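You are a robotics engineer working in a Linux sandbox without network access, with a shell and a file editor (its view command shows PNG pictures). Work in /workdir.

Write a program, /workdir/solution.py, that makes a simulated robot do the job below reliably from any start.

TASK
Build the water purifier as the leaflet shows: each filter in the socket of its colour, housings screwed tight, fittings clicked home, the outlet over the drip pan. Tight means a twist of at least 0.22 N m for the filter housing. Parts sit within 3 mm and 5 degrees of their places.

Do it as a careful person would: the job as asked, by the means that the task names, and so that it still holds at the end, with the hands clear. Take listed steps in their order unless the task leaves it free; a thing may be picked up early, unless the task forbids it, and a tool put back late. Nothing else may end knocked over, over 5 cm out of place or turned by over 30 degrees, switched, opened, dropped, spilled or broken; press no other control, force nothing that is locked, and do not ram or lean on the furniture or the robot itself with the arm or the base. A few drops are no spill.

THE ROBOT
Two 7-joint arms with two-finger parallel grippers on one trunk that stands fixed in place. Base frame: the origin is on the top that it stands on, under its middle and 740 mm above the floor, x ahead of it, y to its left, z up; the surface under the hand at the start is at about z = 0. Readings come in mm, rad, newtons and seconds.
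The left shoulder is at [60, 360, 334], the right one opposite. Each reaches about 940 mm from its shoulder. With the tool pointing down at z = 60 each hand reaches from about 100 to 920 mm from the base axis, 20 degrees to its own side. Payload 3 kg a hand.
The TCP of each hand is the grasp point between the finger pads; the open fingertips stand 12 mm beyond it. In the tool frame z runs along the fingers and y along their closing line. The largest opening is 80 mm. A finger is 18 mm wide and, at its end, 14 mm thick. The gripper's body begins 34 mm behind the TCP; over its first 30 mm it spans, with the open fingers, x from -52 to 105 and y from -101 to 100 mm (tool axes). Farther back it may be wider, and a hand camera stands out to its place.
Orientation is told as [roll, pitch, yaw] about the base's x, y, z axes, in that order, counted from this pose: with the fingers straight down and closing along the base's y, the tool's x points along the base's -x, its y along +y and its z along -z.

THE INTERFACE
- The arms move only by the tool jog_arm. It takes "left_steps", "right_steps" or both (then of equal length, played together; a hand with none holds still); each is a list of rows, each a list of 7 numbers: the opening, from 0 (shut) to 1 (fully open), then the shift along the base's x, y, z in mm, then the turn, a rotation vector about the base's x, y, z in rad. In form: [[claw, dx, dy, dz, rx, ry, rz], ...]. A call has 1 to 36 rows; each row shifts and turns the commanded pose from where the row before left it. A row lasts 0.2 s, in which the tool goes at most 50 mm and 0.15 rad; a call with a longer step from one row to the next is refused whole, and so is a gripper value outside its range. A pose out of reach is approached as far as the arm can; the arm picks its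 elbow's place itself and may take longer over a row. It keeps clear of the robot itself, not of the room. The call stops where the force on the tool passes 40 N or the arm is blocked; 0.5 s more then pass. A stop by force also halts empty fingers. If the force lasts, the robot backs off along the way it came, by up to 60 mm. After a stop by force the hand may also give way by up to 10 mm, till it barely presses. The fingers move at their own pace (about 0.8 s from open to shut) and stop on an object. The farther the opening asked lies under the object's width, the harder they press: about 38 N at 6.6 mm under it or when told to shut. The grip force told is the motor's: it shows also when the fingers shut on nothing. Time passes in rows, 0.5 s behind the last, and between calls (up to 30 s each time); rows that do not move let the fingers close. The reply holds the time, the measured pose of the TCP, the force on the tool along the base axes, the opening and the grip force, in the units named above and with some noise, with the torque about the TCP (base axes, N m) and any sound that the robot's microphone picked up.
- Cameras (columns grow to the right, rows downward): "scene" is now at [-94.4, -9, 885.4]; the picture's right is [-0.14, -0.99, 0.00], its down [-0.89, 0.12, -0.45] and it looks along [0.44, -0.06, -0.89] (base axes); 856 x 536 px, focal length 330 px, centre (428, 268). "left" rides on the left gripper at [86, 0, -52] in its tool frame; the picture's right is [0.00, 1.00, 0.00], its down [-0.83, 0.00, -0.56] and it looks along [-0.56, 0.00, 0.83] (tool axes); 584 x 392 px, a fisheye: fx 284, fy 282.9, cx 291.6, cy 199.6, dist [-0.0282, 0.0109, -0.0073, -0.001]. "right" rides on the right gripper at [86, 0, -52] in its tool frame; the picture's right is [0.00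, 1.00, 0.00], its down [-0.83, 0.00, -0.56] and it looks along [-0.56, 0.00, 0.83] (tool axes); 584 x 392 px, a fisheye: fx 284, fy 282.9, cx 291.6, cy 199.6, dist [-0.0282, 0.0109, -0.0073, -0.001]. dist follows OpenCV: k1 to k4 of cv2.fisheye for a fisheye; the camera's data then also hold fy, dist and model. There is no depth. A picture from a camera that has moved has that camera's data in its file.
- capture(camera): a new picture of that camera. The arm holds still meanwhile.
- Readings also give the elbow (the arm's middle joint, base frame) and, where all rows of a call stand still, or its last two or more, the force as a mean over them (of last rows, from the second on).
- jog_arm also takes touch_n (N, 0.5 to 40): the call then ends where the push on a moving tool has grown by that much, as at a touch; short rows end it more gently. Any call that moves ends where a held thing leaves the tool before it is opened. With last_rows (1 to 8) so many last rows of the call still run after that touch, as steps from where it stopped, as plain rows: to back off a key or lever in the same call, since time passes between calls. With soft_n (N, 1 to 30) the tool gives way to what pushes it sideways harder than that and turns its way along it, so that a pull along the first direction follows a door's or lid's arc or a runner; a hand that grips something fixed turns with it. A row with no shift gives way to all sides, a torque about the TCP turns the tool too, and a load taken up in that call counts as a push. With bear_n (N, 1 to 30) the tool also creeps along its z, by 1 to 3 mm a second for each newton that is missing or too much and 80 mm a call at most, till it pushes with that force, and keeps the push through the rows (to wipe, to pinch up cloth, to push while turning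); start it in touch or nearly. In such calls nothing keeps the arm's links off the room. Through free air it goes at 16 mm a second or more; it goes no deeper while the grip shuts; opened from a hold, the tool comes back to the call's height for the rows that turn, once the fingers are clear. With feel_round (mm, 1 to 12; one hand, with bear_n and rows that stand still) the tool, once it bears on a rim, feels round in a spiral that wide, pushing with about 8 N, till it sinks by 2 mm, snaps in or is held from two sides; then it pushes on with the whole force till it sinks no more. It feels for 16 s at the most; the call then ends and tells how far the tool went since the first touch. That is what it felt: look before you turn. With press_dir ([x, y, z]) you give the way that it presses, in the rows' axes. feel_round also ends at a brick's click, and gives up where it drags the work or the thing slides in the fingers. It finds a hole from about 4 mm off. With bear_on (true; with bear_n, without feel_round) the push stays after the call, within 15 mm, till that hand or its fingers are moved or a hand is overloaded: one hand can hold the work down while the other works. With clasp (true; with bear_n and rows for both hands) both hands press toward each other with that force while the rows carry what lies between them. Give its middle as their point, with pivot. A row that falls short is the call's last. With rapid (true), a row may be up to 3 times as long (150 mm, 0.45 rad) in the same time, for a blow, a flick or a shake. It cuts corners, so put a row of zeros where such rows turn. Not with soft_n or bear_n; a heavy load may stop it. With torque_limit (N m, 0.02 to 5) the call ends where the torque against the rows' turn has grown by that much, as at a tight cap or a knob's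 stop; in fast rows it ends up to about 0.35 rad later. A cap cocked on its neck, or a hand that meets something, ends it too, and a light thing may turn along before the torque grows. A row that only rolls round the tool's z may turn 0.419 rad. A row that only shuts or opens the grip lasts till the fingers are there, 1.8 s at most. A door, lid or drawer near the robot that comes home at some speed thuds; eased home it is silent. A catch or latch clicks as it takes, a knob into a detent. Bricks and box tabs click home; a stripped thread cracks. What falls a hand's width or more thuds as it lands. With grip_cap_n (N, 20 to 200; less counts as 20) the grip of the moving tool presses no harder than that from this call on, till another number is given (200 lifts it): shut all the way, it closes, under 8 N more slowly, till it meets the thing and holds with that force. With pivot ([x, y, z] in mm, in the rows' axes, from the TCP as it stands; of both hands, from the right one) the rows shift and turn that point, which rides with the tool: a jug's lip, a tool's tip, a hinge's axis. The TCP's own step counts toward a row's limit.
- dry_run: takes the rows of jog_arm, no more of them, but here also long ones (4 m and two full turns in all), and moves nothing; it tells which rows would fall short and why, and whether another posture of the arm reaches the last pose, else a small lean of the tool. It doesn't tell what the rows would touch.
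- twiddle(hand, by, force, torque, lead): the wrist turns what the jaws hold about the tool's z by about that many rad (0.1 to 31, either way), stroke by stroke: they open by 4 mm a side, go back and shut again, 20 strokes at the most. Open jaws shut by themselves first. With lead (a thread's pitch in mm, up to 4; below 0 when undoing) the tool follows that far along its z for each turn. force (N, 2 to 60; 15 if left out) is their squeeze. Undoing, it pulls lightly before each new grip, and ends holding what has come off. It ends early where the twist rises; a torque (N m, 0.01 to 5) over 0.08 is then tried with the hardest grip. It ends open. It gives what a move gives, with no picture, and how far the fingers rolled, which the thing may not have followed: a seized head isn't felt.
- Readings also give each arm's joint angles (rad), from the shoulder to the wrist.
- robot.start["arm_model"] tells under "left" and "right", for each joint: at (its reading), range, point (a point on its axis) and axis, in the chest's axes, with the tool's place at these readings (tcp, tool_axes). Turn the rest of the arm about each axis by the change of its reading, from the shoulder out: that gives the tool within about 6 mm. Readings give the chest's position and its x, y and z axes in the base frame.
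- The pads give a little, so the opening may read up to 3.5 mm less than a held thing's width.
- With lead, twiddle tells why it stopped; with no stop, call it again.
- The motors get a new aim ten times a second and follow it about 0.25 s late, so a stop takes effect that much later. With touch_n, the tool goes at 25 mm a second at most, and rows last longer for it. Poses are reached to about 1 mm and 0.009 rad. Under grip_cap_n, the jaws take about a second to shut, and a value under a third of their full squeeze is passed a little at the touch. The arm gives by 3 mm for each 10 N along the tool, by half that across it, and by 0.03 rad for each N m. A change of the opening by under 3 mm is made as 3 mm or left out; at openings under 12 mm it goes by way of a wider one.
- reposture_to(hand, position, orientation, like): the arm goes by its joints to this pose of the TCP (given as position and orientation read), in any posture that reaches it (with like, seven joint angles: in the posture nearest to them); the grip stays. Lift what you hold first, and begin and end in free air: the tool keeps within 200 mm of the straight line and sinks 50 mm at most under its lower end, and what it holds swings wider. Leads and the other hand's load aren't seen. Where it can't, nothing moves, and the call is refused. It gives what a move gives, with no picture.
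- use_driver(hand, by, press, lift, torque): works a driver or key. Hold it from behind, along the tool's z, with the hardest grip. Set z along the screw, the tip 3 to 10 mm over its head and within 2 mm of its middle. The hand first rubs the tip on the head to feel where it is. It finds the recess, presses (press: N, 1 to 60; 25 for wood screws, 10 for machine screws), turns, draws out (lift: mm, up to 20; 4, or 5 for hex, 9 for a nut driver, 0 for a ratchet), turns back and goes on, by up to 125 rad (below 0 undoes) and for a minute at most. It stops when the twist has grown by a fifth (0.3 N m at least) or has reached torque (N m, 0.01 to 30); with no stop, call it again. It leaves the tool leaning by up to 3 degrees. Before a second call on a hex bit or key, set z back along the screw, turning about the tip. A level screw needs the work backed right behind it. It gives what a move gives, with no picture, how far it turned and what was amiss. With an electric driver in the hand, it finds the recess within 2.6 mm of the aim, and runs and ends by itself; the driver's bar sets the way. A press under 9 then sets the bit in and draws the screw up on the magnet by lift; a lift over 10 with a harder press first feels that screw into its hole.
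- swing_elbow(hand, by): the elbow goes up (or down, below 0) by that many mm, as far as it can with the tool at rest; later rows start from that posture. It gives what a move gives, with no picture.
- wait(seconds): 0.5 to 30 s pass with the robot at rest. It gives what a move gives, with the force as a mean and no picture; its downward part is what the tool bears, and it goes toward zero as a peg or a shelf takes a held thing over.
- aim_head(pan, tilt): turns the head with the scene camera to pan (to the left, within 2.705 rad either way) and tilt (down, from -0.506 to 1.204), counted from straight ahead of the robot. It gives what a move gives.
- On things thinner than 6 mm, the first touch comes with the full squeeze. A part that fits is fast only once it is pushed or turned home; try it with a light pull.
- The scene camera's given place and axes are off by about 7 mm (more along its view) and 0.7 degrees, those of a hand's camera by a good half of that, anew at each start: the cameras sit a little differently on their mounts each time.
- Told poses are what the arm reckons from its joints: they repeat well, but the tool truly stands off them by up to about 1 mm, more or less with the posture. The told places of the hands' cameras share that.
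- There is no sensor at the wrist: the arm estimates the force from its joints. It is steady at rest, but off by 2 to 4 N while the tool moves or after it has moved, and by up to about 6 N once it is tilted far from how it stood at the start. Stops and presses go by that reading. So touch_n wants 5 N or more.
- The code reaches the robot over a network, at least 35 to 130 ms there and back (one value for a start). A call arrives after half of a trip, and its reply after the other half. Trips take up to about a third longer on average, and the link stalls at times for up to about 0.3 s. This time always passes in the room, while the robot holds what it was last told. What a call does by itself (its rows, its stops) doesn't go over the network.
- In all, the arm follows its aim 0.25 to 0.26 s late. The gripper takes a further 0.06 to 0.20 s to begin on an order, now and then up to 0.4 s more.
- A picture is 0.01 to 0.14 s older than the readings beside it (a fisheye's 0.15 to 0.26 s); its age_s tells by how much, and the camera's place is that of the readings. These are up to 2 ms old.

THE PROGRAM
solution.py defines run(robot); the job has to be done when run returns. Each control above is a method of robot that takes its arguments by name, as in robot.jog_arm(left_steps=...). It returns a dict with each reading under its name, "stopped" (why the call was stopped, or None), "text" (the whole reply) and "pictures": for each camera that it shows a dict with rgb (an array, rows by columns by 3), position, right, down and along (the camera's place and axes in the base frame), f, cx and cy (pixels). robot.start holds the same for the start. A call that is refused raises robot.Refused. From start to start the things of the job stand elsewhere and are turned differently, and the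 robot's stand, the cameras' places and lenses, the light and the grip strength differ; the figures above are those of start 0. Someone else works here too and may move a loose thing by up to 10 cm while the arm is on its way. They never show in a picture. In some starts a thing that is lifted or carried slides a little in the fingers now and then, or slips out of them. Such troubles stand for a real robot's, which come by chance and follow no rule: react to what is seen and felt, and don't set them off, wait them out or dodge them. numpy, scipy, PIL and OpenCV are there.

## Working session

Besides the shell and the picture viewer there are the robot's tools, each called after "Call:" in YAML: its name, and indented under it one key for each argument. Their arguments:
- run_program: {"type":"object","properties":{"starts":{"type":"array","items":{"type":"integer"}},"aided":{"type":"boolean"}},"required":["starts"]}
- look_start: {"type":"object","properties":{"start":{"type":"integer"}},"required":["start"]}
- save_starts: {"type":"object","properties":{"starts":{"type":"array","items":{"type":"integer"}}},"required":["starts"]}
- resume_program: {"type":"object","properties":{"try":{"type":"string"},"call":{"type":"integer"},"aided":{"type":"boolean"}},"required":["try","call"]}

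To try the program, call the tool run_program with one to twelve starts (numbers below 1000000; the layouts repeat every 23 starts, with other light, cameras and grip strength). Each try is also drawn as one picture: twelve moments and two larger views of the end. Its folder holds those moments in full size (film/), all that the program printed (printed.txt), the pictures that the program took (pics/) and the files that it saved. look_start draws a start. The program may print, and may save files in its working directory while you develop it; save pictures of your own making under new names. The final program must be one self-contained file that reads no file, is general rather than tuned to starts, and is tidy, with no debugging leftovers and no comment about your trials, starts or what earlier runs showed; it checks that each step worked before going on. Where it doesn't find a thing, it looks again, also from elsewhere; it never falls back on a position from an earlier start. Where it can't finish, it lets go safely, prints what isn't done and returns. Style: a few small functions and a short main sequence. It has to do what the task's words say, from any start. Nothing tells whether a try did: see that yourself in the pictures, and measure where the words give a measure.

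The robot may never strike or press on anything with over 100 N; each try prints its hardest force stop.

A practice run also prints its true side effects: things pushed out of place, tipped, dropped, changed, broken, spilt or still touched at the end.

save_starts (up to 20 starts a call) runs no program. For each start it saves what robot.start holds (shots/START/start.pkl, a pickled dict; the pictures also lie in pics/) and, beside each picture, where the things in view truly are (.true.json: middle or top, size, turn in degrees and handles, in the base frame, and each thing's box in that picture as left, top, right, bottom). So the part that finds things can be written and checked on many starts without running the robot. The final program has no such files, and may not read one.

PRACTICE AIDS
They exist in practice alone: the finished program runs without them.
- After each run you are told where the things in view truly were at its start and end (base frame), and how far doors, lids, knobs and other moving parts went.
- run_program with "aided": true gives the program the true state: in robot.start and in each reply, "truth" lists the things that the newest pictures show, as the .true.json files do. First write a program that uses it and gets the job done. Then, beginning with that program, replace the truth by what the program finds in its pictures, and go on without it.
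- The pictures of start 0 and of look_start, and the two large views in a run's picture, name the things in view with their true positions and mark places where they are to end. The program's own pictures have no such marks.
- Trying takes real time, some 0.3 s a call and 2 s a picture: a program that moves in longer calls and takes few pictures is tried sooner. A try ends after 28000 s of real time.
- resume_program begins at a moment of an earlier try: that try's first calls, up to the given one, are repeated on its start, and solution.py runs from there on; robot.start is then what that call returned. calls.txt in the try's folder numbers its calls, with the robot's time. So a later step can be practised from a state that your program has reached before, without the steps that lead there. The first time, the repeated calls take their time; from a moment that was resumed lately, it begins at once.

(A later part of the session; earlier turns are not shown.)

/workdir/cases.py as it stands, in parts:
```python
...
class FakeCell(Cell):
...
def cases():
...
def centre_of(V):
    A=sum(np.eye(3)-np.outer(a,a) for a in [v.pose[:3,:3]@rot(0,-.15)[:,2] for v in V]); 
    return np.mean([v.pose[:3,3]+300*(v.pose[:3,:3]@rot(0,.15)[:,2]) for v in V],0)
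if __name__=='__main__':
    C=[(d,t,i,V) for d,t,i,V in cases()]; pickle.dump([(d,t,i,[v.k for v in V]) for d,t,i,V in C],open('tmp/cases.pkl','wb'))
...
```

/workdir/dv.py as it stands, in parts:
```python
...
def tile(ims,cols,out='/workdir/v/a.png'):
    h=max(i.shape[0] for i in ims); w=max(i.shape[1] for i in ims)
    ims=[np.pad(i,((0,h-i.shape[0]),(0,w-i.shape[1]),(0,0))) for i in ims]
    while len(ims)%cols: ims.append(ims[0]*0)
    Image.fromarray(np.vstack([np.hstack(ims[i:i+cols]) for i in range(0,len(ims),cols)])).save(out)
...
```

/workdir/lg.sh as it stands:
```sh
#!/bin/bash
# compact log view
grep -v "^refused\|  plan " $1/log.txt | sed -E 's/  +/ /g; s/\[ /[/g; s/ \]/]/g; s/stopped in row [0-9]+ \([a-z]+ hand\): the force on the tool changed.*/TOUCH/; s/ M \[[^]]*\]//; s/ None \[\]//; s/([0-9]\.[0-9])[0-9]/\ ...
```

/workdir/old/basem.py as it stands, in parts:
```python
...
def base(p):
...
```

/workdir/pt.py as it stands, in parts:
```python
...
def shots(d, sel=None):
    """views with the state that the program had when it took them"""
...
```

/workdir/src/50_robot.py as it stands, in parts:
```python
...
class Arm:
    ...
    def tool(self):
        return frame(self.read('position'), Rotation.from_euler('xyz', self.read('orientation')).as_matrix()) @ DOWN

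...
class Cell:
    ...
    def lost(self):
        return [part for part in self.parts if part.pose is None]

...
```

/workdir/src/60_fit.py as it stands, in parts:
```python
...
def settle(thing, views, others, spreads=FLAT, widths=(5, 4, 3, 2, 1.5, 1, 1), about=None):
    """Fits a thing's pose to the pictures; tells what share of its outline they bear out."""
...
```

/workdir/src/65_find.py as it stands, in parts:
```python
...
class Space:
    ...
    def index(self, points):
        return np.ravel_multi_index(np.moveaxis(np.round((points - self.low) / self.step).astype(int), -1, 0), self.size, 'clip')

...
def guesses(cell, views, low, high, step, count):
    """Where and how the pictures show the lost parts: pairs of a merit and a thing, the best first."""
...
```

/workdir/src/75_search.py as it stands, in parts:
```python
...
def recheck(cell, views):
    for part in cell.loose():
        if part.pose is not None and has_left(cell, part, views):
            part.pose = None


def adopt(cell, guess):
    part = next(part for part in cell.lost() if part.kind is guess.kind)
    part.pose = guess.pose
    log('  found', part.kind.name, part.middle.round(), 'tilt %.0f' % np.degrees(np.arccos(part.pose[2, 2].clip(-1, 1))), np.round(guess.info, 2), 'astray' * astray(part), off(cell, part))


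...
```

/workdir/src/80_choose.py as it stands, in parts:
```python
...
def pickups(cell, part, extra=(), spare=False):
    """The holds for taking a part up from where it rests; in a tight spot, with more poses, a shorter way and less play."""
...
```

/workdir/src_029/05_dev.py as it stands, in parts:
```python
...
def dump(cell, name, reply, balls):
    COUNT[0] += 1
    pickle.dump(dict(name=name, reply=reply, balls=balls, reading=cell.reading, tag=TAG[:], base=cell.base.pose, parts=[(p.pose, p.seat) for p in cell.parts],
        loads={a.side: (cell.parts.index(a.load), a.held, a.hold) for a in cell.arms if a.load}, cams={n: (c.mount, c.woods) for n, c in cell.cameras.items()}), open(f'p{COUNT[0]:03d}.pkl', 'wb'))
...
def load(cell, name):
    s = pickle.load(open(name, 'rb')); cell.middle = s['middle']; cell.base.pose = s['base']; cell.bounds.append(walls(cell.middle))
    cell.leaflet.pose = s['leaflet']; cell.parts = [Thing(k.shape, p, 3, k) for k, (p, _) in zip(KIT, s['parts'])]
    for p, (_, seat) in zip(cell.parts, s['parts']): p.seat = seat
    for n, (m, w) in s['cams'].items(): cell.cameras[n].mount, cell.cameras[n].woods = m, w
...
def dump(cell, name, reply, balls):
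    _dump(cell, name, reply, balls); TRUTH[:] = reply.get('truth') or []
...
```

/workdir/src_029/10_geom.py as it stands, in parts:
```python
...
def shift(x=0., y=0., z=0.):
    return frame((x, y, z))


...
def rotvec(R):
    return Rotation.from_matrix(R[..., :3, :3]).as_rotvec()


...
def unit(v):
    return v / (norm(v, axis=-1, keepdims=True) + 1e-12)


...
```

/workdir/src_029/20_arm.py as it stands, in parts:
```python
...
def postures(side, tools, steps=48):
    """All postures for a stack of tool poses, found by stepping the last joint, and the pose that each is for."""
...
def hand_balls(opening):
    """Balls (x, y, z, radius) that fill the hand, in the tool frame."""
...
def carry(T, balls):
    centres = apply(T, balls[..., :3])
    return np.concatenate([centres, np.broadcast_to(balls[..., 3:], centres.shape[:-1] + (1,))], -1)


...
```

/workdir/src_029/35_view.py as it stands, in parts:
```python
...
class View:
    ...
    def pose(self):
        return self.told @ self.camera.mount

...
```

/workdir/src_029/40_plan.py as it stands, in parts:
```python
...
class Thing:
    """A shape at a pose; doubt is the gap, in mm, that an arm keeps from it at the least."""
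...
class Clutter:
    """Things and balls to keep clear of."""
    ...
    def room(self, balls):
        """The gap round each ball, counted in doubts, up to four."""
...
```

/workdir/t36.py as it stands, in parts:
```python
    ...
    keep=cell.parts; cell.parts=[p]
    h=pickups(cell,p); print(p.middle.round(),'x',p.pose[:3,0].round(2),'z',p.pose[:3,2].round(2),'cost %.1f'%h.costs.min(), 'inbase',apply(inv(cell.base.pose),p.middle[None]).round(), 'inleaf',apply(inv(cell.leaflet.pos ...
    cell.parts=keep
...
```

View /workdir/v/a.png

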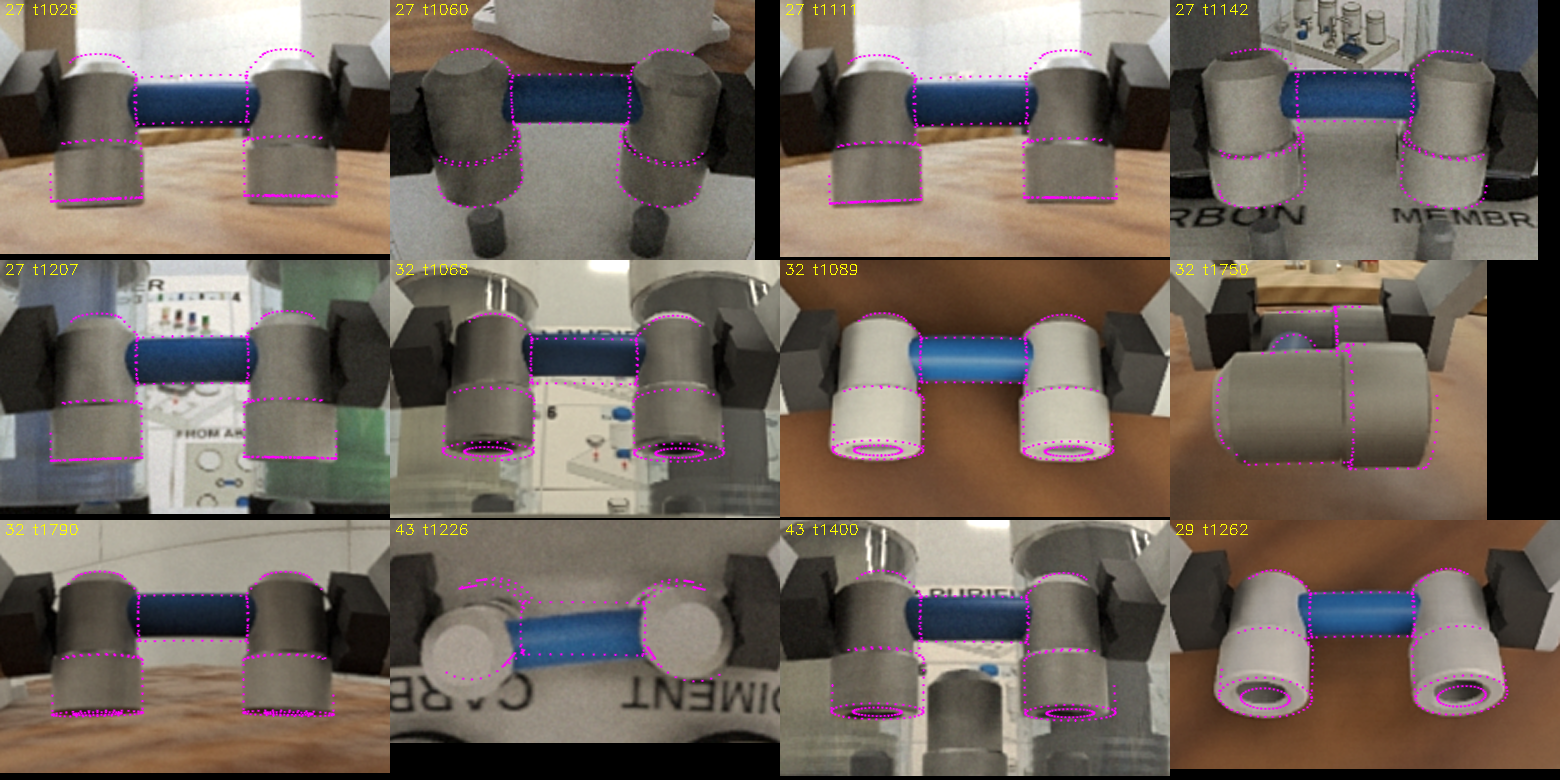

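```bash
cd /workdir; cat > t61.py <<'E'
from pt import *
import sys
for d in sys.argv[1:]:
    V=list(shots('runs/'+d,lambda r:r['name'] in r['loads']))
    print(d)
    for v in V:
        part=v.load; guess=Thing(part.shape,part.pose,0,part.kind)
        s=settle(guess,[v],[],(4,.3,4,.012,.1,.05),(10,7,5,3,2,1.5,1),v.tool)
        ray=unit(part.middle-v.pose[:3,3]); side=v.tool[:3,1]; up=np.cross(ray,side); w=guess.middle-part.middle
        r=np.degrees(v.tool[:3,:3].T@rotvec(guess.pose@inv(part.pose)))
        print('  %-9s %-5s g%-2d t%4.0f s%.2f depth %5.1f lat %5.1f side %4.1f rot %s gap %.1f'%(part.kind.name[:9],v.name,v.hold[1],v.t,s,w@ray,w@up,w@side,r.round(1),v.r['reading'][v.name+'_finger_gap']))
E
(python t61.py 029_start27 029_start32 > tmp/a.txt &  python t61.py 029_start29 029_start43 > tmp/b.txt; wait); cat tmp/a.txt tmp/b.txt
```

```text
029_start27
  gasket    right g8  t 134 s0.74 depth  -0.2 lat  -0.5 side -0.4 rot [ 0.3 -1.  -0. ] gap 4.9
  gasket    left  g0  t 170 s0.71 depth   0.3 lat   0.5 side  0.4 rot [-0.4 -0.5 -0. ] gap 4.6
  gasket    left  g8  t 200 s0.75 depth   0.2 lat   0.9 side -0.6 rot [ 0.3 -1.3 -0. ] gap 4.6
  gasket    right g0  t 298 s0.80 depth  -0.2 lat  -0.1 side  0.5 rot [-0.5 -0.9  0. ] gap 4.6
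  sediment  left  g2  t 335 s0.79 depth  -2.2 lat   0.3 side  0.2 rot [ 0.1 -0.6  0. ] gap 34.2
  carbon fi left  g2  t 366 s0.87 depth  -1.4 lat   0.1 side -0.1 rot [ 0.1 -0.   0. ] gap 34.2
  membrane  left  g2  t 400 s0.80 depth  -1.3 lat   0.4 side -0.3 rot [ 0.2 -0.2  0.1] gap 34.6
  mineral f left  g0  t 431 s0.82 depth  -0.9 lat   0.2 side -0.2 rot [-0.1 -0.4 -0. ] gap 34.2
  housing   left  g11 t 466 s0.49 depth  -2.0 lat  -0.9 side  0.1 rot [0.  0.2 0.1] gap 57.0
  housing   left  g11 t 607 s0.35 depth   0.9 lat   0.5 side -0.1 rot [0.  0.1 0.1] gap 57.0
  housing   left  g7  t 746 s0.49 depth   2.6 lat  -0.1 side -0.6 rot [ 0.2 -1.4 -0.8] gap 56.6
  housing   left  g4  t 883 s0.44 depth  -2.5 lat  -1.3 side -1.3 rot [ 1.4  2.6 -1.1] gap 57.0
  jumper    left  g5  t1028 s0.55 depth   1.1 lat  -1.5 side -0.3 rot [ 0.4 -0.2  0.9] gap 55.9
  jumper    right g0  t1060 s0.52 depth   1.0 lat  -0.1 side -0.2 rot [0.  3.5 0.5] gap 58.1
  jumper    left  g5  t1111 s0.60 depth   2.6 lat  -0.8 side -0.2 rot [ 0.3 -0.3  0.8] gap 55.9
  jumper    right g1  t1142 s0.51 depth  -2.5 lat   0.3 side  0.1 rot [-0.4  4.4  0.6] gap 58.1
  jumper    left  g5  t1207 s0.67 depth  -0.9 lat  -0.5 side  0.0 rot [ 0.  -2.2 -0.7] gap 55.9
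  gauge     right g2  t1275 s0.46 depth  -0.1 lat   0.1 side  0.1 rot [0.3 1.2 0.1] gap 38.8
  knob      left  g1  t1336 s0.79 depth   1.3 lat   0.6 side  0.3 rot [-0.4 -0.6  0.1] gap 30.8
  drip pan  right g1  t1405 s0.65 depth   1.3 lat   0.6 side  0.3 rot [-0.2 -0.5 -0.5] gap 69.9
  drip grid right g0  t1485 s0.84 depth   0.6 lat   0.1 side  0.3 rot [-0.  -0.7  0. ] gap 61.2
  outlet    left  g20 t1530 s0.61 depth   0.6 lat   0.4 side -0.3 rot [-0.1 -0.7 -0.4] gap 8.4
  outlet    right g31 t1566 s0.63 depth  -1.0 lat   0.5 side  0.3 rot [-0.3  1.1  0.1] gap 8.7
029_start32
  gasket    right g0  t 131 s0.77 depth  -1.2 lat   0.4 side  0.3 rot [-0.3 -0.8  0. ] gap 4.8
  gasket    left  g8  t 213 s0.74 depth  -0.8 lat   0.5 side -0.3 rot [ 0.3 -1.1 -0. ] gap 4.8
  gasket    left  g15 t 244 s0.83 depth  -2.0 lat  -2.4 side -0.7 rot [1.9 3.3 2.4] gap 3.9
  gasket    left  g0  t 273 s0.77 depth   2.0 lat  -0.2 side  0.0 rot [-0.7 -1.6  0. ] gap 4.8
  gasket    right g14 t 308 s0.88 depth  -0.6 lat  -1.5 side -0.4 rot [ 1.6 -0.7  1.5] gap 3.5
  gasket    left  g8  t 340 s0.87 depth   0.5 lat   0.4 side -0.4 rot [ 0.6 -1.1  0. ] gap 4.8
  sediment  left  g2  t 366 s0.74 depth  -3.4 lat   0.2 side -0.5 rot [ 0.2 -0.6  0.1] gap 34.3
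  carbon fi right g0  t 407 s0.81 depth  -0.6 lat   0.2 side  0.6 rot [-0.1  0.3  0. ] gap 34.3
  membrane  right g3  t 440 s0.73 depth  -0.9 lat   0.9 side  0.0 rot [ 0.2  0.8 -0.2] gap 34.2
  mineral f left  g0  t 480 s0.83 depth  -0.3 lat   0.4 side -0.4 rot [ 0.2  0.4 -0. ] gap 34.2
  housing   left  g11 t 518 s0.49 depth   0.6 lat  -0.7 side  0.0 rot [-0.  -0.5 -0.1] gap 57.1
  housing   right g4  t 647 s0.50 depth  -0.3 lat  -2.3 side -0.8 rot [ 0.9 -1.1 -0.7] gap 56.8
  housing   left  g11 t 779 s0.51 depth  -1.5 lat  -0.8 side  0.0 rot [-0.   0.1 -0.1] gap 56.8
  housing   left  g17 t 908 s0.65 depth  -1.6 lat   0.7 side  0.2 rot [-0.  -1.7 -0.2] gap 54.9
  jumper    left  g6  t1068 s0.53 depth   1.2 lat   1.3 side  0.1 rot [-0.1  0.4  0.2] gap 58.0
  jumper    left  g6  t1089 s0.88 depth   0.1 lat   0.0 side  0.5 rot [-0.4  1.8 -0. ] gap 58.0
  jumper    left  g6  t1158 s0.50 depth   0.8 lat   1.5 side  0.1 rot [-0.2  0.8 -0.3] gap 58.0
  jumper    left  g6  t1185 s0.88 depth   0.0 lat   0.1 side  0.5 rot [-0.4  1.7 -0.5] gap 58.0
  jumper    left  g6  t1251 s0.50 depth   0.3 lat   1.4 side -0.3 rot [0.  1.  0.3] gap 58.0
  jumper    left  g6  t1272 s0.87 depth   0.4 lat   0.2 side  0.3 rot [-0.2  1.6 -0. ] gap 58.0
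  jumper    left  g6  t1338 s0.47 depth  -0.4 lat   1.2 side -0.1 rot [0.  1.6 1.1] gap 58.0
  jumper    left  g6  t1368 s0.87 depth   0.1 lat  -0.1 side -0.3 rot [0.1 2.  0.1] gap 58.0
  jumper    left  g6  t1432 s0.50 depth   0.1 lat   1.6 side -0.3 rot [-0.   0.6  0.2] gap 58.0
  jumper    left  g6  t1451 s0.88 depth  -1.9 lat  -1.9 side  0.0 rot [-0.   1.8 -0.2] gap 58.0
  jumper    left  g6  t1524 s0.46 depth  -0.8 lat   1.7 side -0.1 rot [-0.   2.8  1.4] gap 58.0
  jumper    left  g11 t1591 s0.64 depth  -1.6 lat  -0.4 side -0.0 rot [0.  1.  2.8] gap 58.0
  jumper    left  g11 t1626 s0.76 depth  -5.6 lat  -1.5 side  0.1 rot [-0.6  2.6  4.2] gap 57.5
  jumper    right g1  t1708 s0.48 depth  -1.6 lat   0.5 side  0.3 rot [-0.5  1.7 -0.9] gap 58.1
  jumper    left  g29 t1750 s0.50 depth  -0.1 lat   0.3 side  0.5 rot [ 0.2 -0.   0.8] gap 29.8
  jumper    right g5  t1790 s0.63 depth   3.8 lat   0.7 side -0.2 rot [ 0.2 -3.1  0.5] gap 58.0
  jumper    right g1  t1817 s0.55 depth  -1.1 lat   0.2 side  0.4 rot [-0.5  2.8 -0.7] gap 58.1
  gauge     right g9  t1852 s0.74 depth   7.0 lat   2.8 side -0.1 rot [ 0.1 -0.6  0.1] gap 38.6
  knob      left  g2  t1890 s0.79 depth   1.8 lat   0.0 side -0.4 rot [0.7 0.  0.2] gap 30.7
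  drip pan  left  g7  t1926 s0.59 depth   1.0 lat  -0.1 side  0.2 rot [-0.2 -1.2 -0.4] gap 70.4
  drip grid left  g4  t1959 s0.89 depth   0.3 lat   1.2 side  0.4 rot [-0.3 -1.3 -0.3] gap 61.0
  outlet    left  g13 t2000 s0.41 depth   2.2 lat  -1.4 side  0.0 rot [-0.1  0.8  0.5] gap 8.5
  outlet    left  g28 t2027 s0.38 depth   0.8 lat   3.3 side  1.9 rot [-0.2 -0.1 -1.9] gap 8.8
029_start29
  gasket    right g0  t 122 s0.87 depth  -0.1 lat   0.2 side  0.4 rot [-0.9 -1.9 -0. ] gap 4.8
  gasket    left  g8  t 153 s0.69 depth  -0.2 lat   0.1 side -0.1 rot [ 0.7 -1.2  0. ] gap 4.8
  gasket    left  g0  t 240 s0.79 depth  -0.1 lat   0.0 side  0.3 rot [-0.7 -1.4 -0. ] gap 4.8
  gasket    left  g12 t 268 s0.87 depth  -0.5 lat  -1.5 side -0.4 rot [2.2 1.9 1.3] gap 3.4
  gasket    left  g8  t 293 s0.86 depth   0.3 lat  -0.2 side  0.1 rot [ 0.7 -1.2  0. ] gap 4.8
  sediment  left  g4  t 318 s0.60 depth  -0.9 lat  -4.0 side -0.9 rot [1.2 2.8 1. ] gap 33.7
  carbon fi right g2  t 400 s0.83 depth  -1.8 lat   0.1 side  0.2 rot [ 0.1 -0.4  0. ] gap 34.3
  membrane  left  g0  t 441 s0.80 depth  -1.9 lat   0.0 side -0.1 rot [ 0.1 -0.  -0. ] gap 34.3
  mineral f left  g0  t 469 s0.79 depth  -1.2 lat   0.1 side  0.1 rot [ 0.2  0.  -0. ] gap 34.3
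  housing   right g5  t 515 s0.55 depth  -2.3 lat  -1.7 side -1.0 rot [ 1.   0.5 -1.1] gap 57.5
  housing   right g4  t 715 s0.47 depth  -2.0 lat  -2.2 side -0.4 rot [ 0.4 -1.2 -0.4] gap 57.5
  housing   left  g4  t 845 s0.50 depth  -3.8 lat   0.2 side -0.4 rot [ 0.3 -3.9 -0.2] gap 57.5
  housing   right g22 t1060 s0.58 depth  -0.1 lat  -0.3 side -1.5 rot [ 0.9  1.1 -1.9] gap 55.4
  housing   left  g11 t1097 s0.39 depth   2.4 lat  -0.8 side  0.2 rot [-0.1 -0.4 -0.2] gap 56.8
  jumper    right g7  t1262 s0.88 depth  -0.2 lat   0.3 side  0.6 rot [-0.2  4.8  0.4] gap 57.8
  jumper    right g11 t1294 s0.62 depth   3.1 lat  -3.3 side -0.0 rot [ 0.3 -0.7 -1.8] gap 55.8
  jumper    right g21 t1373 s0.62 depth   1.1 lat   2.9 side -0.0 rot [-0.3  6.3  0.7] gap 29.6
  jumper    right g19 t1601 s0.92 depth  -0.4 lat   0.5 side -0.6 rot [ 0.5 -1.3  0.3] gap 29.6
  jumper    right g1  t1748 s0.28 depth  -2.3 lat   0.6 side -0.2 rot [ 0.1 -0.8  0.5] gap 58.1
029_start43
  gasket    left  g0  t 201 s0.79 depth   0.6 lat   1.1 side  0.6 rot [-0.5 -1.3 -0. ] gap 4.7
  gasket    left  g8  t 227 s0.72 depth   0.1 lat   0.1 side  0.0 rot [ 0.6 -1.4  0. ] gap 4.7
  gasket    right g0  t 260 s0.57 depth   0.6 lat  -0.2 side  0.1 rot [-0.1 -2.2 -0. ] gap 4.7
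  gasket    left  g15 t 303 s0.84 depth   0.1 lat  -3.8 side -0.1 rot [ 0.5 -0.1  0.7] gap 3.2
  gasket    left  g8  t 331 s0.89 depth   0.7 lat   0.0 side -0.1 rot [ 0.8 -1.4  0. ] gap 4.7
  sediment  right g0  t 365 s0.82 depth  -2.4 lat  -0.9 side -0.3 rot [ 0.2 -1.8 -0. ] gap 33.8
  carbon fi right g0  t 421 s0.81 depth  -1.0 lat  -0.3 side -0.2 rot [ 0.  -0.2  0. ] gap 33.8
  membrane  left  g2  t 462 s0.81 depth  -2.8 lat  -0.9 side  0.1 rot [ 0.1 -0.5  0. ] gap 34.2
  mineral f left  g1  t 494 s0.81 depth   2.6 lat   0.2 side  0.2 rot [-0.3  1.6  0.1] gap 34.6
  housing   right g12 t 541 s0.62 depth   3.3 lat  -0.8 side  2.6 rot [-0.8  1.1 -3.1] gap 57.2
  housing   left  g12 t 672 s0.39 depth  -2.0 lat  -0.6 side  0.0 rot [0.  0.4 0.1] gap 56.9
  housing   left  g17 t 806 s0.51 depth   0.6 lat  -2.6 side -0.1 rot [0.  1.9 0.6] gap 54.7
  housing   right g3  t 937 s0.21 depth   1.4 lat  -0.4 side -0.6 rot [ 0.6  1.6 -0.4] gap 59.0
  housing   right g3  t1005 s0.15 depth  -1.8 lat  -1.4 side  0.5 rot [-0.5  1.6  0.3] gap 59.0
  housing   right g2  t1073 s0.63 depth  -1.1 lat  -1.0 side -0.4 rot [0.3 0.8 0.1] gap 57.6
  jumper    right g11 t1226 s0.41 depth   0.6 lat  -1.7 side  0.2 rot [ 0.1 -2.7 -2.2] gap 56.5
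  jumper    left  g6  t1400 s0.51 depth   5.4 lat   0.3 side -0.2 rot [ 0.2 -2.6 -0.8] gap 56.2
  jumper    left  g6  t1419 s0.87 depth  -5.8 lat   0.6 side  1.0 rot [-0.5 -1.  -0.9] gap 56.2
  jumper    left  g6  t1552 s0.51 depth   4.7 lat  -0.1 side -0.2 rot [ 0.1 -4.  -0.5] gap 56.2
  jumper    left  g6  t1572 s0.86 depth  -2.8 lat   0.2 side  0.6 rot [ -0.3 -10.2  -0.8] gap 56.2
  jumper    left  g6  t1693 s0.47 depth   3.6 lat   0.4 side -0.0 rot [ 0.3  3.2 -3.6] gap 57.2
  jumper    left  g6  t1716 s0.81 depth  -1.4 lat  -0.4 side  0.5 rot [ 0.   3.3 -2.9] gap 57.2
  jumper    left  g6  t1853 s0.43 depth   1.1 lat   1.0 side  0.3 rot [-0.4 -3.3  0.1] gap 56.5
  jumper    left  g6  t1875 s0.87 depth  -5.6 lat  -1.3 side  0.7 rot [ -0.7 -10.2  -0.4] gap 56.2
  jumper    left  g6  t2007 s0.41 depth   2.0 lat   1.3 side  0.6 rot [-0.7 -0.3 -1.1] gap 58.0
  jumper    left  g6  t2028 s0.84 depth  -3.2 lat  -1.2 side  0.9 rot [-0.7  0.6 -0.5] gap 58.0
  jumper    left  g6  t2161 s0.46 depth   4.9 lat   1.4 side  0.1 rot [ 0.1 -6.9 -0.1] gap 56.5
  jumper    left  g6  t2181 s0.70 depth  -1.3 lat  -1.0 side  0.6 rot [-0.7 -5.  -1. ] gap 56.5
  jumper    left  g6  t2305 s0.63 depth   3.7 lat  -1.3 side -0.2 rot [  0.3 -10.   -0.3] gap 56.2
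  jumper    left  g6  t2323 s0.86 depth  -7.0 lat  -0.3 side  0.4 rot [-0.3 -0.8 -1.1] gap 56.2
  jumper    left  g6  t2454 s0.47 depth   0.6 lat   0.6 side  0.0 rot [-0.1  0.2  0. ] gap 56.9
  jumper    left  g6  t2475 s0.88 depth  -0.9 lat  -0.1 side  0.5 rot [-0.3  0.  -0.3] gap 56.9
```

```bash
cd /workdir; cat > t54.py <<'E'
from cases import *
import sys,time
C=pickle.load(open('tmp/cases.pkl','rb'))
for n in map(int,sys.argv[1:]):
    d,t,i,ks=C[n]; V=list(shots(d,ks)); cell=FakeCell(d,V[-1]); c=centre_of(V); t0=time.time()
    for p in cell.lost():
        if p is not cell.parts[i]: p.pose=shift(3000)
    recheck(cell,V)
    for p in cell.lost():
        if p is not cell.parts[i]: print('stale',p.kind.name); p.pose=shift(3000)
    G=guesses(cell,V,c[:2]-170,c[:2]+170,3.5,20); adopt(cell,G[0][1])
    pickle.dump((d,ks,i,[(p.pose,p.seat) for p in cell.parts]),open(f'tmp/found{n}.pkl','wb'))
E
(python t54.py 0 1 2 3 4 5 6 7 8 9 10 11 12 13 14 15 16 > tmp/a.txt 2>&1 & python t54.py 17 18 19 20 21 22 23 24 25 26 27 28 29 30 31 32 33 > tmp/b.txt 2>&1; wait); grep -v 'left?' tmp/a.txt tmp/b.txt | cut -c1-140
```

```text
tmp/a.txt:  found housing [380. 235.  87.] tilt 61 [0.32 0.34] astray 
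tmp/a.txt:  found gasket [334.  88.  44.] tilt 2 [0.69 0.97] astray 
tmp/a.txt:  found sediment filter [306. 227.  83.] tilt 53 [0.27 0.35] astray 
tmp/a.txt:  found jumper [325. 221.  56.] tilt 74 [0.34 0.39] astray 
tmp/a.txt:  found outlet [238. 129.  76.] tilt 121 [0.43 0.36] astray 
tmp/a.txt:  found knob [449. 278.  16.] tilt 26 [0.83 0.92] astray 
tmp/a.txt:stale housing
tmp/a.txt:  found outlet [ 422. -185.   34.] tilt 66 [0.41 0.75] astray 
tmp/a.txt:stale housing
tmp/a.txt:  found housing [ 443. -323.   28.] tilt 89 [0.58 0.82]  
tmp/a.txt:stale carbon filter
tmp/a.txt:  found drip grid [352. 246.  28.] tilt 77 [0.73 0.81] astray 
tmp/a.txt:stale housing
tmp/a.txt:  found membrane filter [ 273. -253.    8.] tilt 85 [0.74 0.94] astray 
tmp/a.txt:stale gasket
tmp/a.txt:stale carbon filter
tmp/a.txt:  found gasket [299. 131.  42.] tilt 1 [0.64 0.98] astray 
tmp/a.txt:stale carbon filter
tmp/a.txt:stale housing
tmp/a.txt:  found knob [ 325. -113.   48.] tilt 32 [0.79 0.95] astray 
tmp/a.txt:  found drip pan [97. -3.  9.] tilt 0 [0.66 0.87]  
tmp/a.txt:  found gauge [112. -18.  16.] tilt 76 [0.69 0.66] astray 
tmp/a.txt:  found mineral filter [460. 469.  18.] tilt 77 [0.21 0.88] astray 
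tmp/a.txt:stale carbon filter
tmp/a.txt:  found gasket [190.  -9.   4.] tilt 0 [0.34 1.01]  
tmp/a.txt:  found housing [ 84. -16.  28.] tilt 89 [0.57 0.81]  
tmp/b.txt:stale housing
tmp/b.txt:stale drip pan
tmp/b.txt:  found carbon filter [ 157. -291.   17.] tilt 91 [0.43 0.73]  
tmp/b.txt:stale housing
tmp/b.txt:stale drip pan
tmp/b.txt:  found gasket [274. -31.  43.] tilt 2 [0.62 0.96] astray 
tmp/b.txt:stale housing
tmp/b.txt:stale drip pan
tmp/b.txt:  found gauge [177.  60.  -6.] tilt 16 [0.71 0.96] astray 
tmp/b.txt:  found jumper [ 556. -116.   18.] tilt 69 [0.61 0.81] astray 
tmp/b.txt:  found jumper [327. 181.  50.] tilt 89 [0.49 0.68] astray 
tmp/b.txt:  found gauge [407. 148.  48.] tilt 58 [0.5  0.57] astray 
tmp/b.txt:stale drip grid
tmp/b.txt:  found jumper [472. 247.   9.] tilt 92 [0.72 0.98]  
tmp/b.txt:stale drip grid
tmp/b.txt:  found outlet [402. 275.  41.] tilt 83 [0.47 0.69] astray 
tmp/b.txt:stale drip grid
tmp/b.txt:  found drip pan [219. 324.  20.] tilt 103 [0.6  0.67] astray 
tmp/b.txt:stale drip grid
tmp/b.txt:  found jumper [333. 181.  45.] tilt 4 [0.49 0.57] astray 
tmp/b.txt:stale drip grid
tmp/b.txt:  found knob [271. 107.  46.] tilt 4 [0.83 0.98] astray 
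tmp/b.txt:  found gasket [403.  45.  57.] tilt 27 [0.58 0.92] astray 
tmp/b.txt:  found gasket [425.  69.  27.] tilt 64 [0.63 0.9 ] astray 
tmp/b.txt:  found jumper [367. 111.  57.] tilt 3 [0.49 0.67] astray 
tmp/b.txt:  found jumper [502. 318.  15.] tilt 142 [0.66 0.94] astray 
tmp/b.txt:  found jumper [482. 241.   9.] tilt 92 [0.77 0.97]  
tmp/b.txt:  found jumper [259. 107.  52.] tilt 166 [0.5  0.46] astray 
```

```bash
cd /workdir; cat > t55.py <<'E'
from cases import *
import sys,time
def case(n):
    d,ks,i,P=pickle.load(open(f'tmp/found{n}.pkl','rb')); V=list(shots(d,ks[-1:])); cell=FakeCell(d,V[-1])
    for p,(pose,seat) in zip(cell.parts,P): p.pose,p.seat=pose,seat
    return cell,cell.parts[i]
def name(cell,t): return t.kind.name if t.kind else 'base' if t is cell.base else 'leaflet' if t is cell.leaflet else 'fix' if t in cell.fixtures else 'bound%d'%cell.bounds.index(t) if t in cell.bounds else 'self'
if __name__=='__main__':
  for n in map(int,sys.argv[1:]):
    cell,part=case(n); kind=part.kind
    st=pickups(cell,part,spare=True)
    print(n,kind.name,p6(inv(cell.base.pose)@part.pose).round(),'cost %.1f'%st.costs.min())
    if np.isfinite(st.costs.min()): continue
    tools=((part.pose@kind.alike)[:,None]@kind.grasps).reshape(-1,4,4); w=np.tile(kind.widths,len(kind.alike))
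    ok=tools[:,2,2]<.2; tools,w=tools[ok],w[ok]
    hands=np.array([hand_balls(min(80,x+9)) for x in w]); things=cell.bounds+cell.things(part)
    things=[t for t in things if t.pose[0,3]<2000]
    R=np.array([Clutter([Thing(t.shape,t.pose,3)]).room(carry(tools,hands)).min(1)*3 for t in things])
    for k in np.argsort(-R.min(0))[:4]: print('    w%.0f lean %.0f gap %.1f to %s'%(w[k],np.degrees(np.arccos(-tools[k,2,2])),R[:,k].min(),name(cell,things[R[:,k].argmin()])), [len(postures(s,tools[k:k+1])[0]) for s in MIRROR])
E
(python t55.py 5 6 7 8 9 11 12 13 14 16 17 > tmp/a.txt 2>&1 & python t55.py  20 21 22 23 24 25 26 27 28 29 30 31 32 33 > tmp/b.txt 2>&1; wait); cat tmp/a.txt tmp/b.txt | cut -c1-140
```

```text
5 knob [ -30.  116.    7.    5.  -39. -169.] cost inf
    w32 lean 11 gap -0.5 to housing [9, 23]
    w32 lean 11 gap -0.5 to housing [12, 25]
    w32 lean 6 gap -0.7 to housing [15, 34]
    w32 lean 7 gap -0.7 to housing [12, 35]
6 outlet [213. 127.  18.  68. -25. -82.] cost 0.4
7 housing [ 293.   50.   27.  -39. -110. -117.] cost 0.3
8 drip grid [-261.   13.   26.   39.  -67.   28.] cost 0.5
9 membrane filter [ 207.  -30.    4.  -24.  103. -108.] cost inf
    w34 lean 8 gap 1.5 to bound0 [33, 18]
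    w34 lean 8 gap 1.0 to bound2 [22, 13]
    w34 lean 13 gap 0.8 to bound0 [16, 20]
    w34 lean 21 gap -0.2 to bound0 [13, 15]
11 knob [ 93. -25.  39.  -8.  44. 157.] cost 3.4
12 drip pan [ 153. -238.   -0.    0.    0.   89.] cost inf
    w55 lean 42 gap 7.8 to bound0 [21, 20]
    w55 lean 52 gap 7.8 to bound0 [18, 17]
    w55 lean 30 gap 7.7 to bound0 [20, 21]
    w55 lean 30 gap 0.9 to bound0 [20, 21]
13 gauge [ 155. -223.   13.  -20.   74.  -25.] cost 4.7
14 mineral filter [-288.   90.    8.  -76.   78.  136.] cost 0.4
16 housing [ -17. -265.   27.   20.   87.   27.] cost 1.7
17 carbon filter [ 288. -232.   18.  -74.   53.   15.] cost 4.5
20 jumper [137. 224.  13. -14. -94. 138.] cost inf
    w58 lean 54 gap 2.5 to leaflet [89, 70]
    w57 lean 9 gap 2.1 to leaflet [19, 15]
    w57 lean 14 gap 1.9 to leaflet [24, 17]
    w57 lean 24 gap 1.7 to leaflet [50, 21]
21 jumper [ 67. -17.  50. -89.  -2.   2.] cost inf
    w57 lean 41 gap 0.1 to housing [30, 33]
    w58 lean 16 gap -5.0 to housing [23, 58]
    w58 lean 46 gap -5.2 to base [31, 33]
    w58 lean 46 gap -5.2 to base [20, 39]
22 gauge [101.  66.  41. -55. -19. -34.] cost inf
    w40 lean 87 gap -0.2 to gasket [0, 19]
    w40 lean 72 gap -0.5 to base [0, 21]
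    w40 lean 58 gap -1.7 to housing [11, 22]
    w40 lean 58 gap -1.7 to housing [7, 21]
23 jumper [-11. 143.   9.  67.  76.  73.] cost 0.6
24 outlet [ 22. 126.  37.  77. -43. -60.] cost inf
    w9 lean 38 gap -3.1 to housing [0, 26]
    w9 lean 38 gap -3.1 to housing [0, 14]
    w9 lean 51 gap -6.1 to housing [5, 18]
    w9 lean 37 gap -6.9 to housing [0, 14]
25 drip pan [ -78. -116.   22.  -85.   73.   66.] cost inf
    w55 lean 3 gap -1.7 to base [15, 5]
    w55 lean 13 gap -1.9 to base [14, 27]
    w55 lean 28 gap -3.4 to base [16, 0]
    w55 lean 28 gap -3.4 to base [12, 0]
26 jumper [66.  5. 30.  2. -3.  3.] cost inf
    w58 lean 32 gap -5.4 to base [23, 36]
    w57 lean 26 gap -5.4 to base [24, 39]
    w58 lean 47 gap -6.4 to base [29, 31]
    w58 lean 47 gap -6.5 to base [20, 38]
27 knob [139. -60.  36.  -4.   1. 140.] cost inf
    w32 lean 22 gap 1.1 to base [18, 39]
    w32 lean 49 gap 1.0 to base [36, 25]
    w32 lean 32 gap 0.9 to base [20, 42]
    w32 lean 39 gap 0.8 to base [37, 25]
28 gasket [107.  67.  53. -35.  11. 155.] cost 0.3
29 gasket [184.  89.  25.  15.  69.  86.] cost 0.5
30 jumper [-94.  23.  42.   2.  -2.  89.] cost inf
    w18 lean 33 gap 1.2 to base [26, 61]
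    w18 lean 48 gap 1.0 to base [34, 41]
    w18 lean 18 gap 0.7 to base [25, 77]
    w18 lean 48 gap 0.5 to base [34, 42]
31 jumper [-333.  157.   27.  116.  -90.  -31.] cost 0.5
32 jumper [-279.  134.   10.  -72.   68.  -66.] cost 1.0
33 jumper [-126.  -82.   67.   22. -171.   19.] cost 0.4
```

```bash
cd /workdir; ./lg.sh runs/029_start27 170 | grep -B4 -A6 'did not close'; ./lg.sh runs/029_start43 170 | grep -B4 -A4 'did not close'; ./lg.sh runs/029_start29 170 | grep -B4 -A4 'did not close'; grep -h -A1 ' feel ' runs/02[3-9]*/log.txt | grep feel | cut -c1-75 | head -30; ./lg.sh runs/029_start43 170 | sed -n '/STEP housing 4/,/STEP jumper 1/p' | grep -v ' up \| bear' | head -24
```

```text
STEP gasket 4 t207
 take gasket right t207 grasp 4 w 4.8 lean 30 hover 90 open 19.8
 sight gasket [0.8] [0.1 0.3 0.0] err [-0.4 -0.1 0.1]
 gap 0.0 30.3 [-0.0 -0.5 0.2 -0.0 -0.1 0.0]
!! the fingers did not close on the gasket t229
 refind base 0.9 [-0.2 -0.0 0.1 0.0 -0.0 0.0]
 true [0.6 -0.2] 0.2
!! no free way for the left arm t251
 refind base 0.9 [0.1 -0.0 0. 0. -0.0 -0.0]
 true [0.6 -0.] 0.3
 left? gasket [150.6 243.9 4.1] 0.0 [np.float64(1.0), np.float64(1.0)] 
STEP gasket 1 t87
 take gasket left t87 grasp 8 w 4.8 lean 0 hover 90 open 19.8
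 sight gasket [0.8] [-0.5 -0.3 0.0] err [0.7 0.3 0.1]
 gap 0.0 9.6 [0.0 -0.1 0.5 -0.2 0.0 -0.0]
!! the fingers did not close on the gasket t136
 refind base 0.9 [-0.0 0. 0.0 0.0 -0.0 -0.0]
 true [-0.5 -0.6] 0.1
 left? gasket [373.7 -261.7 4.0] 0.0 [np.float64(1.0), np.float64(1.0), np.float64(1.0)] 
 search 190 [('gasket', array([445., -311., -0., -0., -0., -0.]))]
STEP housing 4 t944
 take housing left t944 grasp 6 w 57 lean 32 hover 45 open 80
 sight housing [0.5 0.2] [-2.7 -2.4 0.0] err [-1.7 0.4 -1.1]
 gap 0.0 28.6 [0.5 0.2 0.1 0.0 -0.0 -0.0]
!! the fingers did not close on the housing t965
 refind base 0.9 [0.0 -0.0 -0.0 0. 0.0 -0.0]
 true [-0.1 0.3] 0.4
 left? housing [178.2 474.4 27.9] 0.1 [np.float64(1.0), np.float64(1.0), np.float64(1.0)] err [-12.7 24.4 -1.1]
 search 190 [('housing', array([235., 427., 27., 54., -86., -89.]))]
    feel t387 [-1.09  1.28  0.03  0.06 -0.23 -0.73] F [-0.4  0.9 -0.1] M [0
    feel t794 [ 0.23  0.79  8.48 -0.13 -0.25 -1.43] F [-2.7  3.7  4.2] M [0
    feel t882 [-4.34 -0.03  9.35 -1.24  0.57 -3.36] F [6.2 8.2 5.5] M [ 0.3
    feel t969 [-2.48 -0.66 -0.18 -0.36  0.85 -4.  ] F [-2.   1.4  1.1] M [ 
    feel t1366 [ 1.29  0.1   1.17 -1.26 -0.03  0.06] F [ 0.9 -0.4  4.8] M [
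    feel t1400 [-0.01 -0.27  1.46 -0.25 -0.48 -0.26] F [0.4 2.4 3.4] M [-0.
    feel t1446 [ 1.14 -0.61 -0.41 -0.32 -0.25 -0.64] F [-0.5 -0.5 -1.4] M [
    feel t1153 [-0.53 -0.14 -0.16  1.19  1.11  0.81] F [ 1.1 -1.5  0.3] M [
    feel t1186 [ 2.2  -2.41 -2.92 -1.22  0.03  0.05] F [ 1.8 -0.5  1.5] M [
    feel t316 [ 3.3   2.15 -0.2   0.04  0.03 -2.22] F [-4.4  3.1  7.3] M [-
    feel t832 [ 1.12  8.28  7.67 -1.15  0.85 -2.09] F [-5.6  0.9  9.2] M [-
    feel t919 [ 3.19 -6.48  7.82  0.47 -0.91  3.98] F [ 1.1 -0.5  3.1] M [ 
    feel t1011 [ 0.97 -6.79  7.39  1.25 -0.55  4.11] F [-5.5  2.7  5.7] M [
    feel t1100 [-5.16  0.33  0.42  0.15  0.73 -1.7 ] F [-1.8 -3.3  0.9] M [
    feel t1378 [-0.72 -2.53  7.95 -0.03  0.48  1.49] F [-4.5 -1.2 -0.3] M [
    feel t1465 [-0.22 -3.92  8.82 -0.02 -1.74 -1.93] F [-0.7 -0.9 -0.9] M [
    feel t1552 [-1.62 -2.07 12.34 -0.16 -0.6   0.2 ] F [ 0.9 -0.9  8.1] M [
    feel t1637 [-3.25 -8.58  8.1  -0.03 -1.06 -4.38] F [ 4.9 12.6  6.1] M [
    feel t1758 [-0.24 -3.99  4.8   1.   -6.55 -3.42] F [0.7 0.3 2.2] M [0.1
    feel t1860 [-0.52 -3.09  4.02  0.29  1.35  1.38] F [-1.  -1.8 -1.3] M [
    feel t1948 [-1.57 -0.67 -0.2   0.4   0.72  0.16] F [ 0.2 -0.5  0.9] M [
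    feel t2090 [ 0.76 -3.2   2.06 -1.72  2.95 -0.82] F [-0.9 -3.6  0.6] M [
    feel t2131 [ 0.05 -3.79 -0.98 -1.69  0.71 -0.19] F [-0.4 -1.8  3.9] M [
    feel t1059 [ 0.35 -0.36  7.94  0.11  0.35  0.06] F [-0.7  0.3  1.5] M [
    feel t363 [ 3.28  2.07  0.53  0.72 -0.34  1.05] F [1.3 0.2 2.4] M [ 0.0
    feel t1142 [ 0.38 -1.31  0.45  0.04 -0.16  0.61] F [4.4 3.8 1.7] M [-0.
    feel t989 [-1.3   1.26 90.98  0.3   0.06 -1.24] F [-0.3 -3.3  5.8] M [ 
STEP housing 4 t908
 take housing right t908 grasp 3 w 57 lean 60 hover 45 open 80
 sight housing [0.6 0.4] [-0.4 -0.1 0.0] err [0.5 -0.5 -1.]
 gap 59.4 34.7 [0.1 -0.0 -0.2 -0.2 -0.0 0.1]
 held 0.2 [-0.2 -1.2 -0.9 -0.7 1.6 0.] [0 0 0 0 0 0] fit err [-1.1 9. 8.1] pick err [0.1 8.4 9.]
 whole 0.6 n9 [0.5 0.] true [-0.6 -0.4] 0.1
 close 0.7 [0.5 -0.3 0.0]
 touch t939 [-1.1 -0.0 90.9 0.0 -0.1 -0.1] F [-0.6 -1.5 3.7] gap 59.0 TOUCH
 touch t944 [-0.1 -0.0 90.9 0.0 -0.0 0.3] F [0.2 -1.6 1.4] gap 59.0 TOUCH
 touch t948 [0.1 0.4 90.9 0.0 -0.0 0.3] F [-0.3 -2.2 0.] gap 59.0 TOUCH
 touch t953 [-0.0 0.1 91.1 -0.0 -0.0 -0.2] F [-0.1 -1.8 -0.1] gap 59.0 TOUCH
 touch t957 [-0.6 0.4 91.0 0.0 0.0 -0.3] F [0.2 -2.2 0.1] gap 59.0 TOUCH
 touch t961 [-0.6 -0.1 91.2 -0.0 0.0 0.1] F [0.5 -1.5 -0.1] gap 59.0 TOUCH
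 touch t966 [-0.6 0.2 91.0 0.0 0.0 0.2] F [-0.5 -1. 0.4] gap 59.0 TOUCH
 touch t970 [-1.1 0.4 91.0 -0.0 0.0 -0.3] F [-0.2 -1.3 0.1] gap 59.0 TOUCH
 feel t989 [-1.3 1.2 90.9 0.3 0.0 -1.2] F [-0.3 -3.3 5.8] gap 59.0 None ['the right tool went since the first touch: [-0.3, -0.4, -0.1]']
!! the housing does not go into its seat t990
 held 0.1 [-3.6 1.0 -0.5 0.6 1.5 -0.] [0 0 0 0 0 0] fit err [7.7 -6.7 7.1] pick err [8.1 -4.5 7.7]
 down t1007 [-0.5 -0.1 12.9 -0.0 0.3 -0.1] F [-1.7 -1.7 0.6] gap 59.0 TOUCH
 sight housing [0.7] [-20.5 8.6 0.1] err [0.5 -0.8 -0.3]
!! the housing is not where it was t1011
 refind base 0.9 [-0.1 0.1 -0.0 0.0 -0.0 -0.0]
 true [-0.7 -0.5] 0.1
 search 190 []
```

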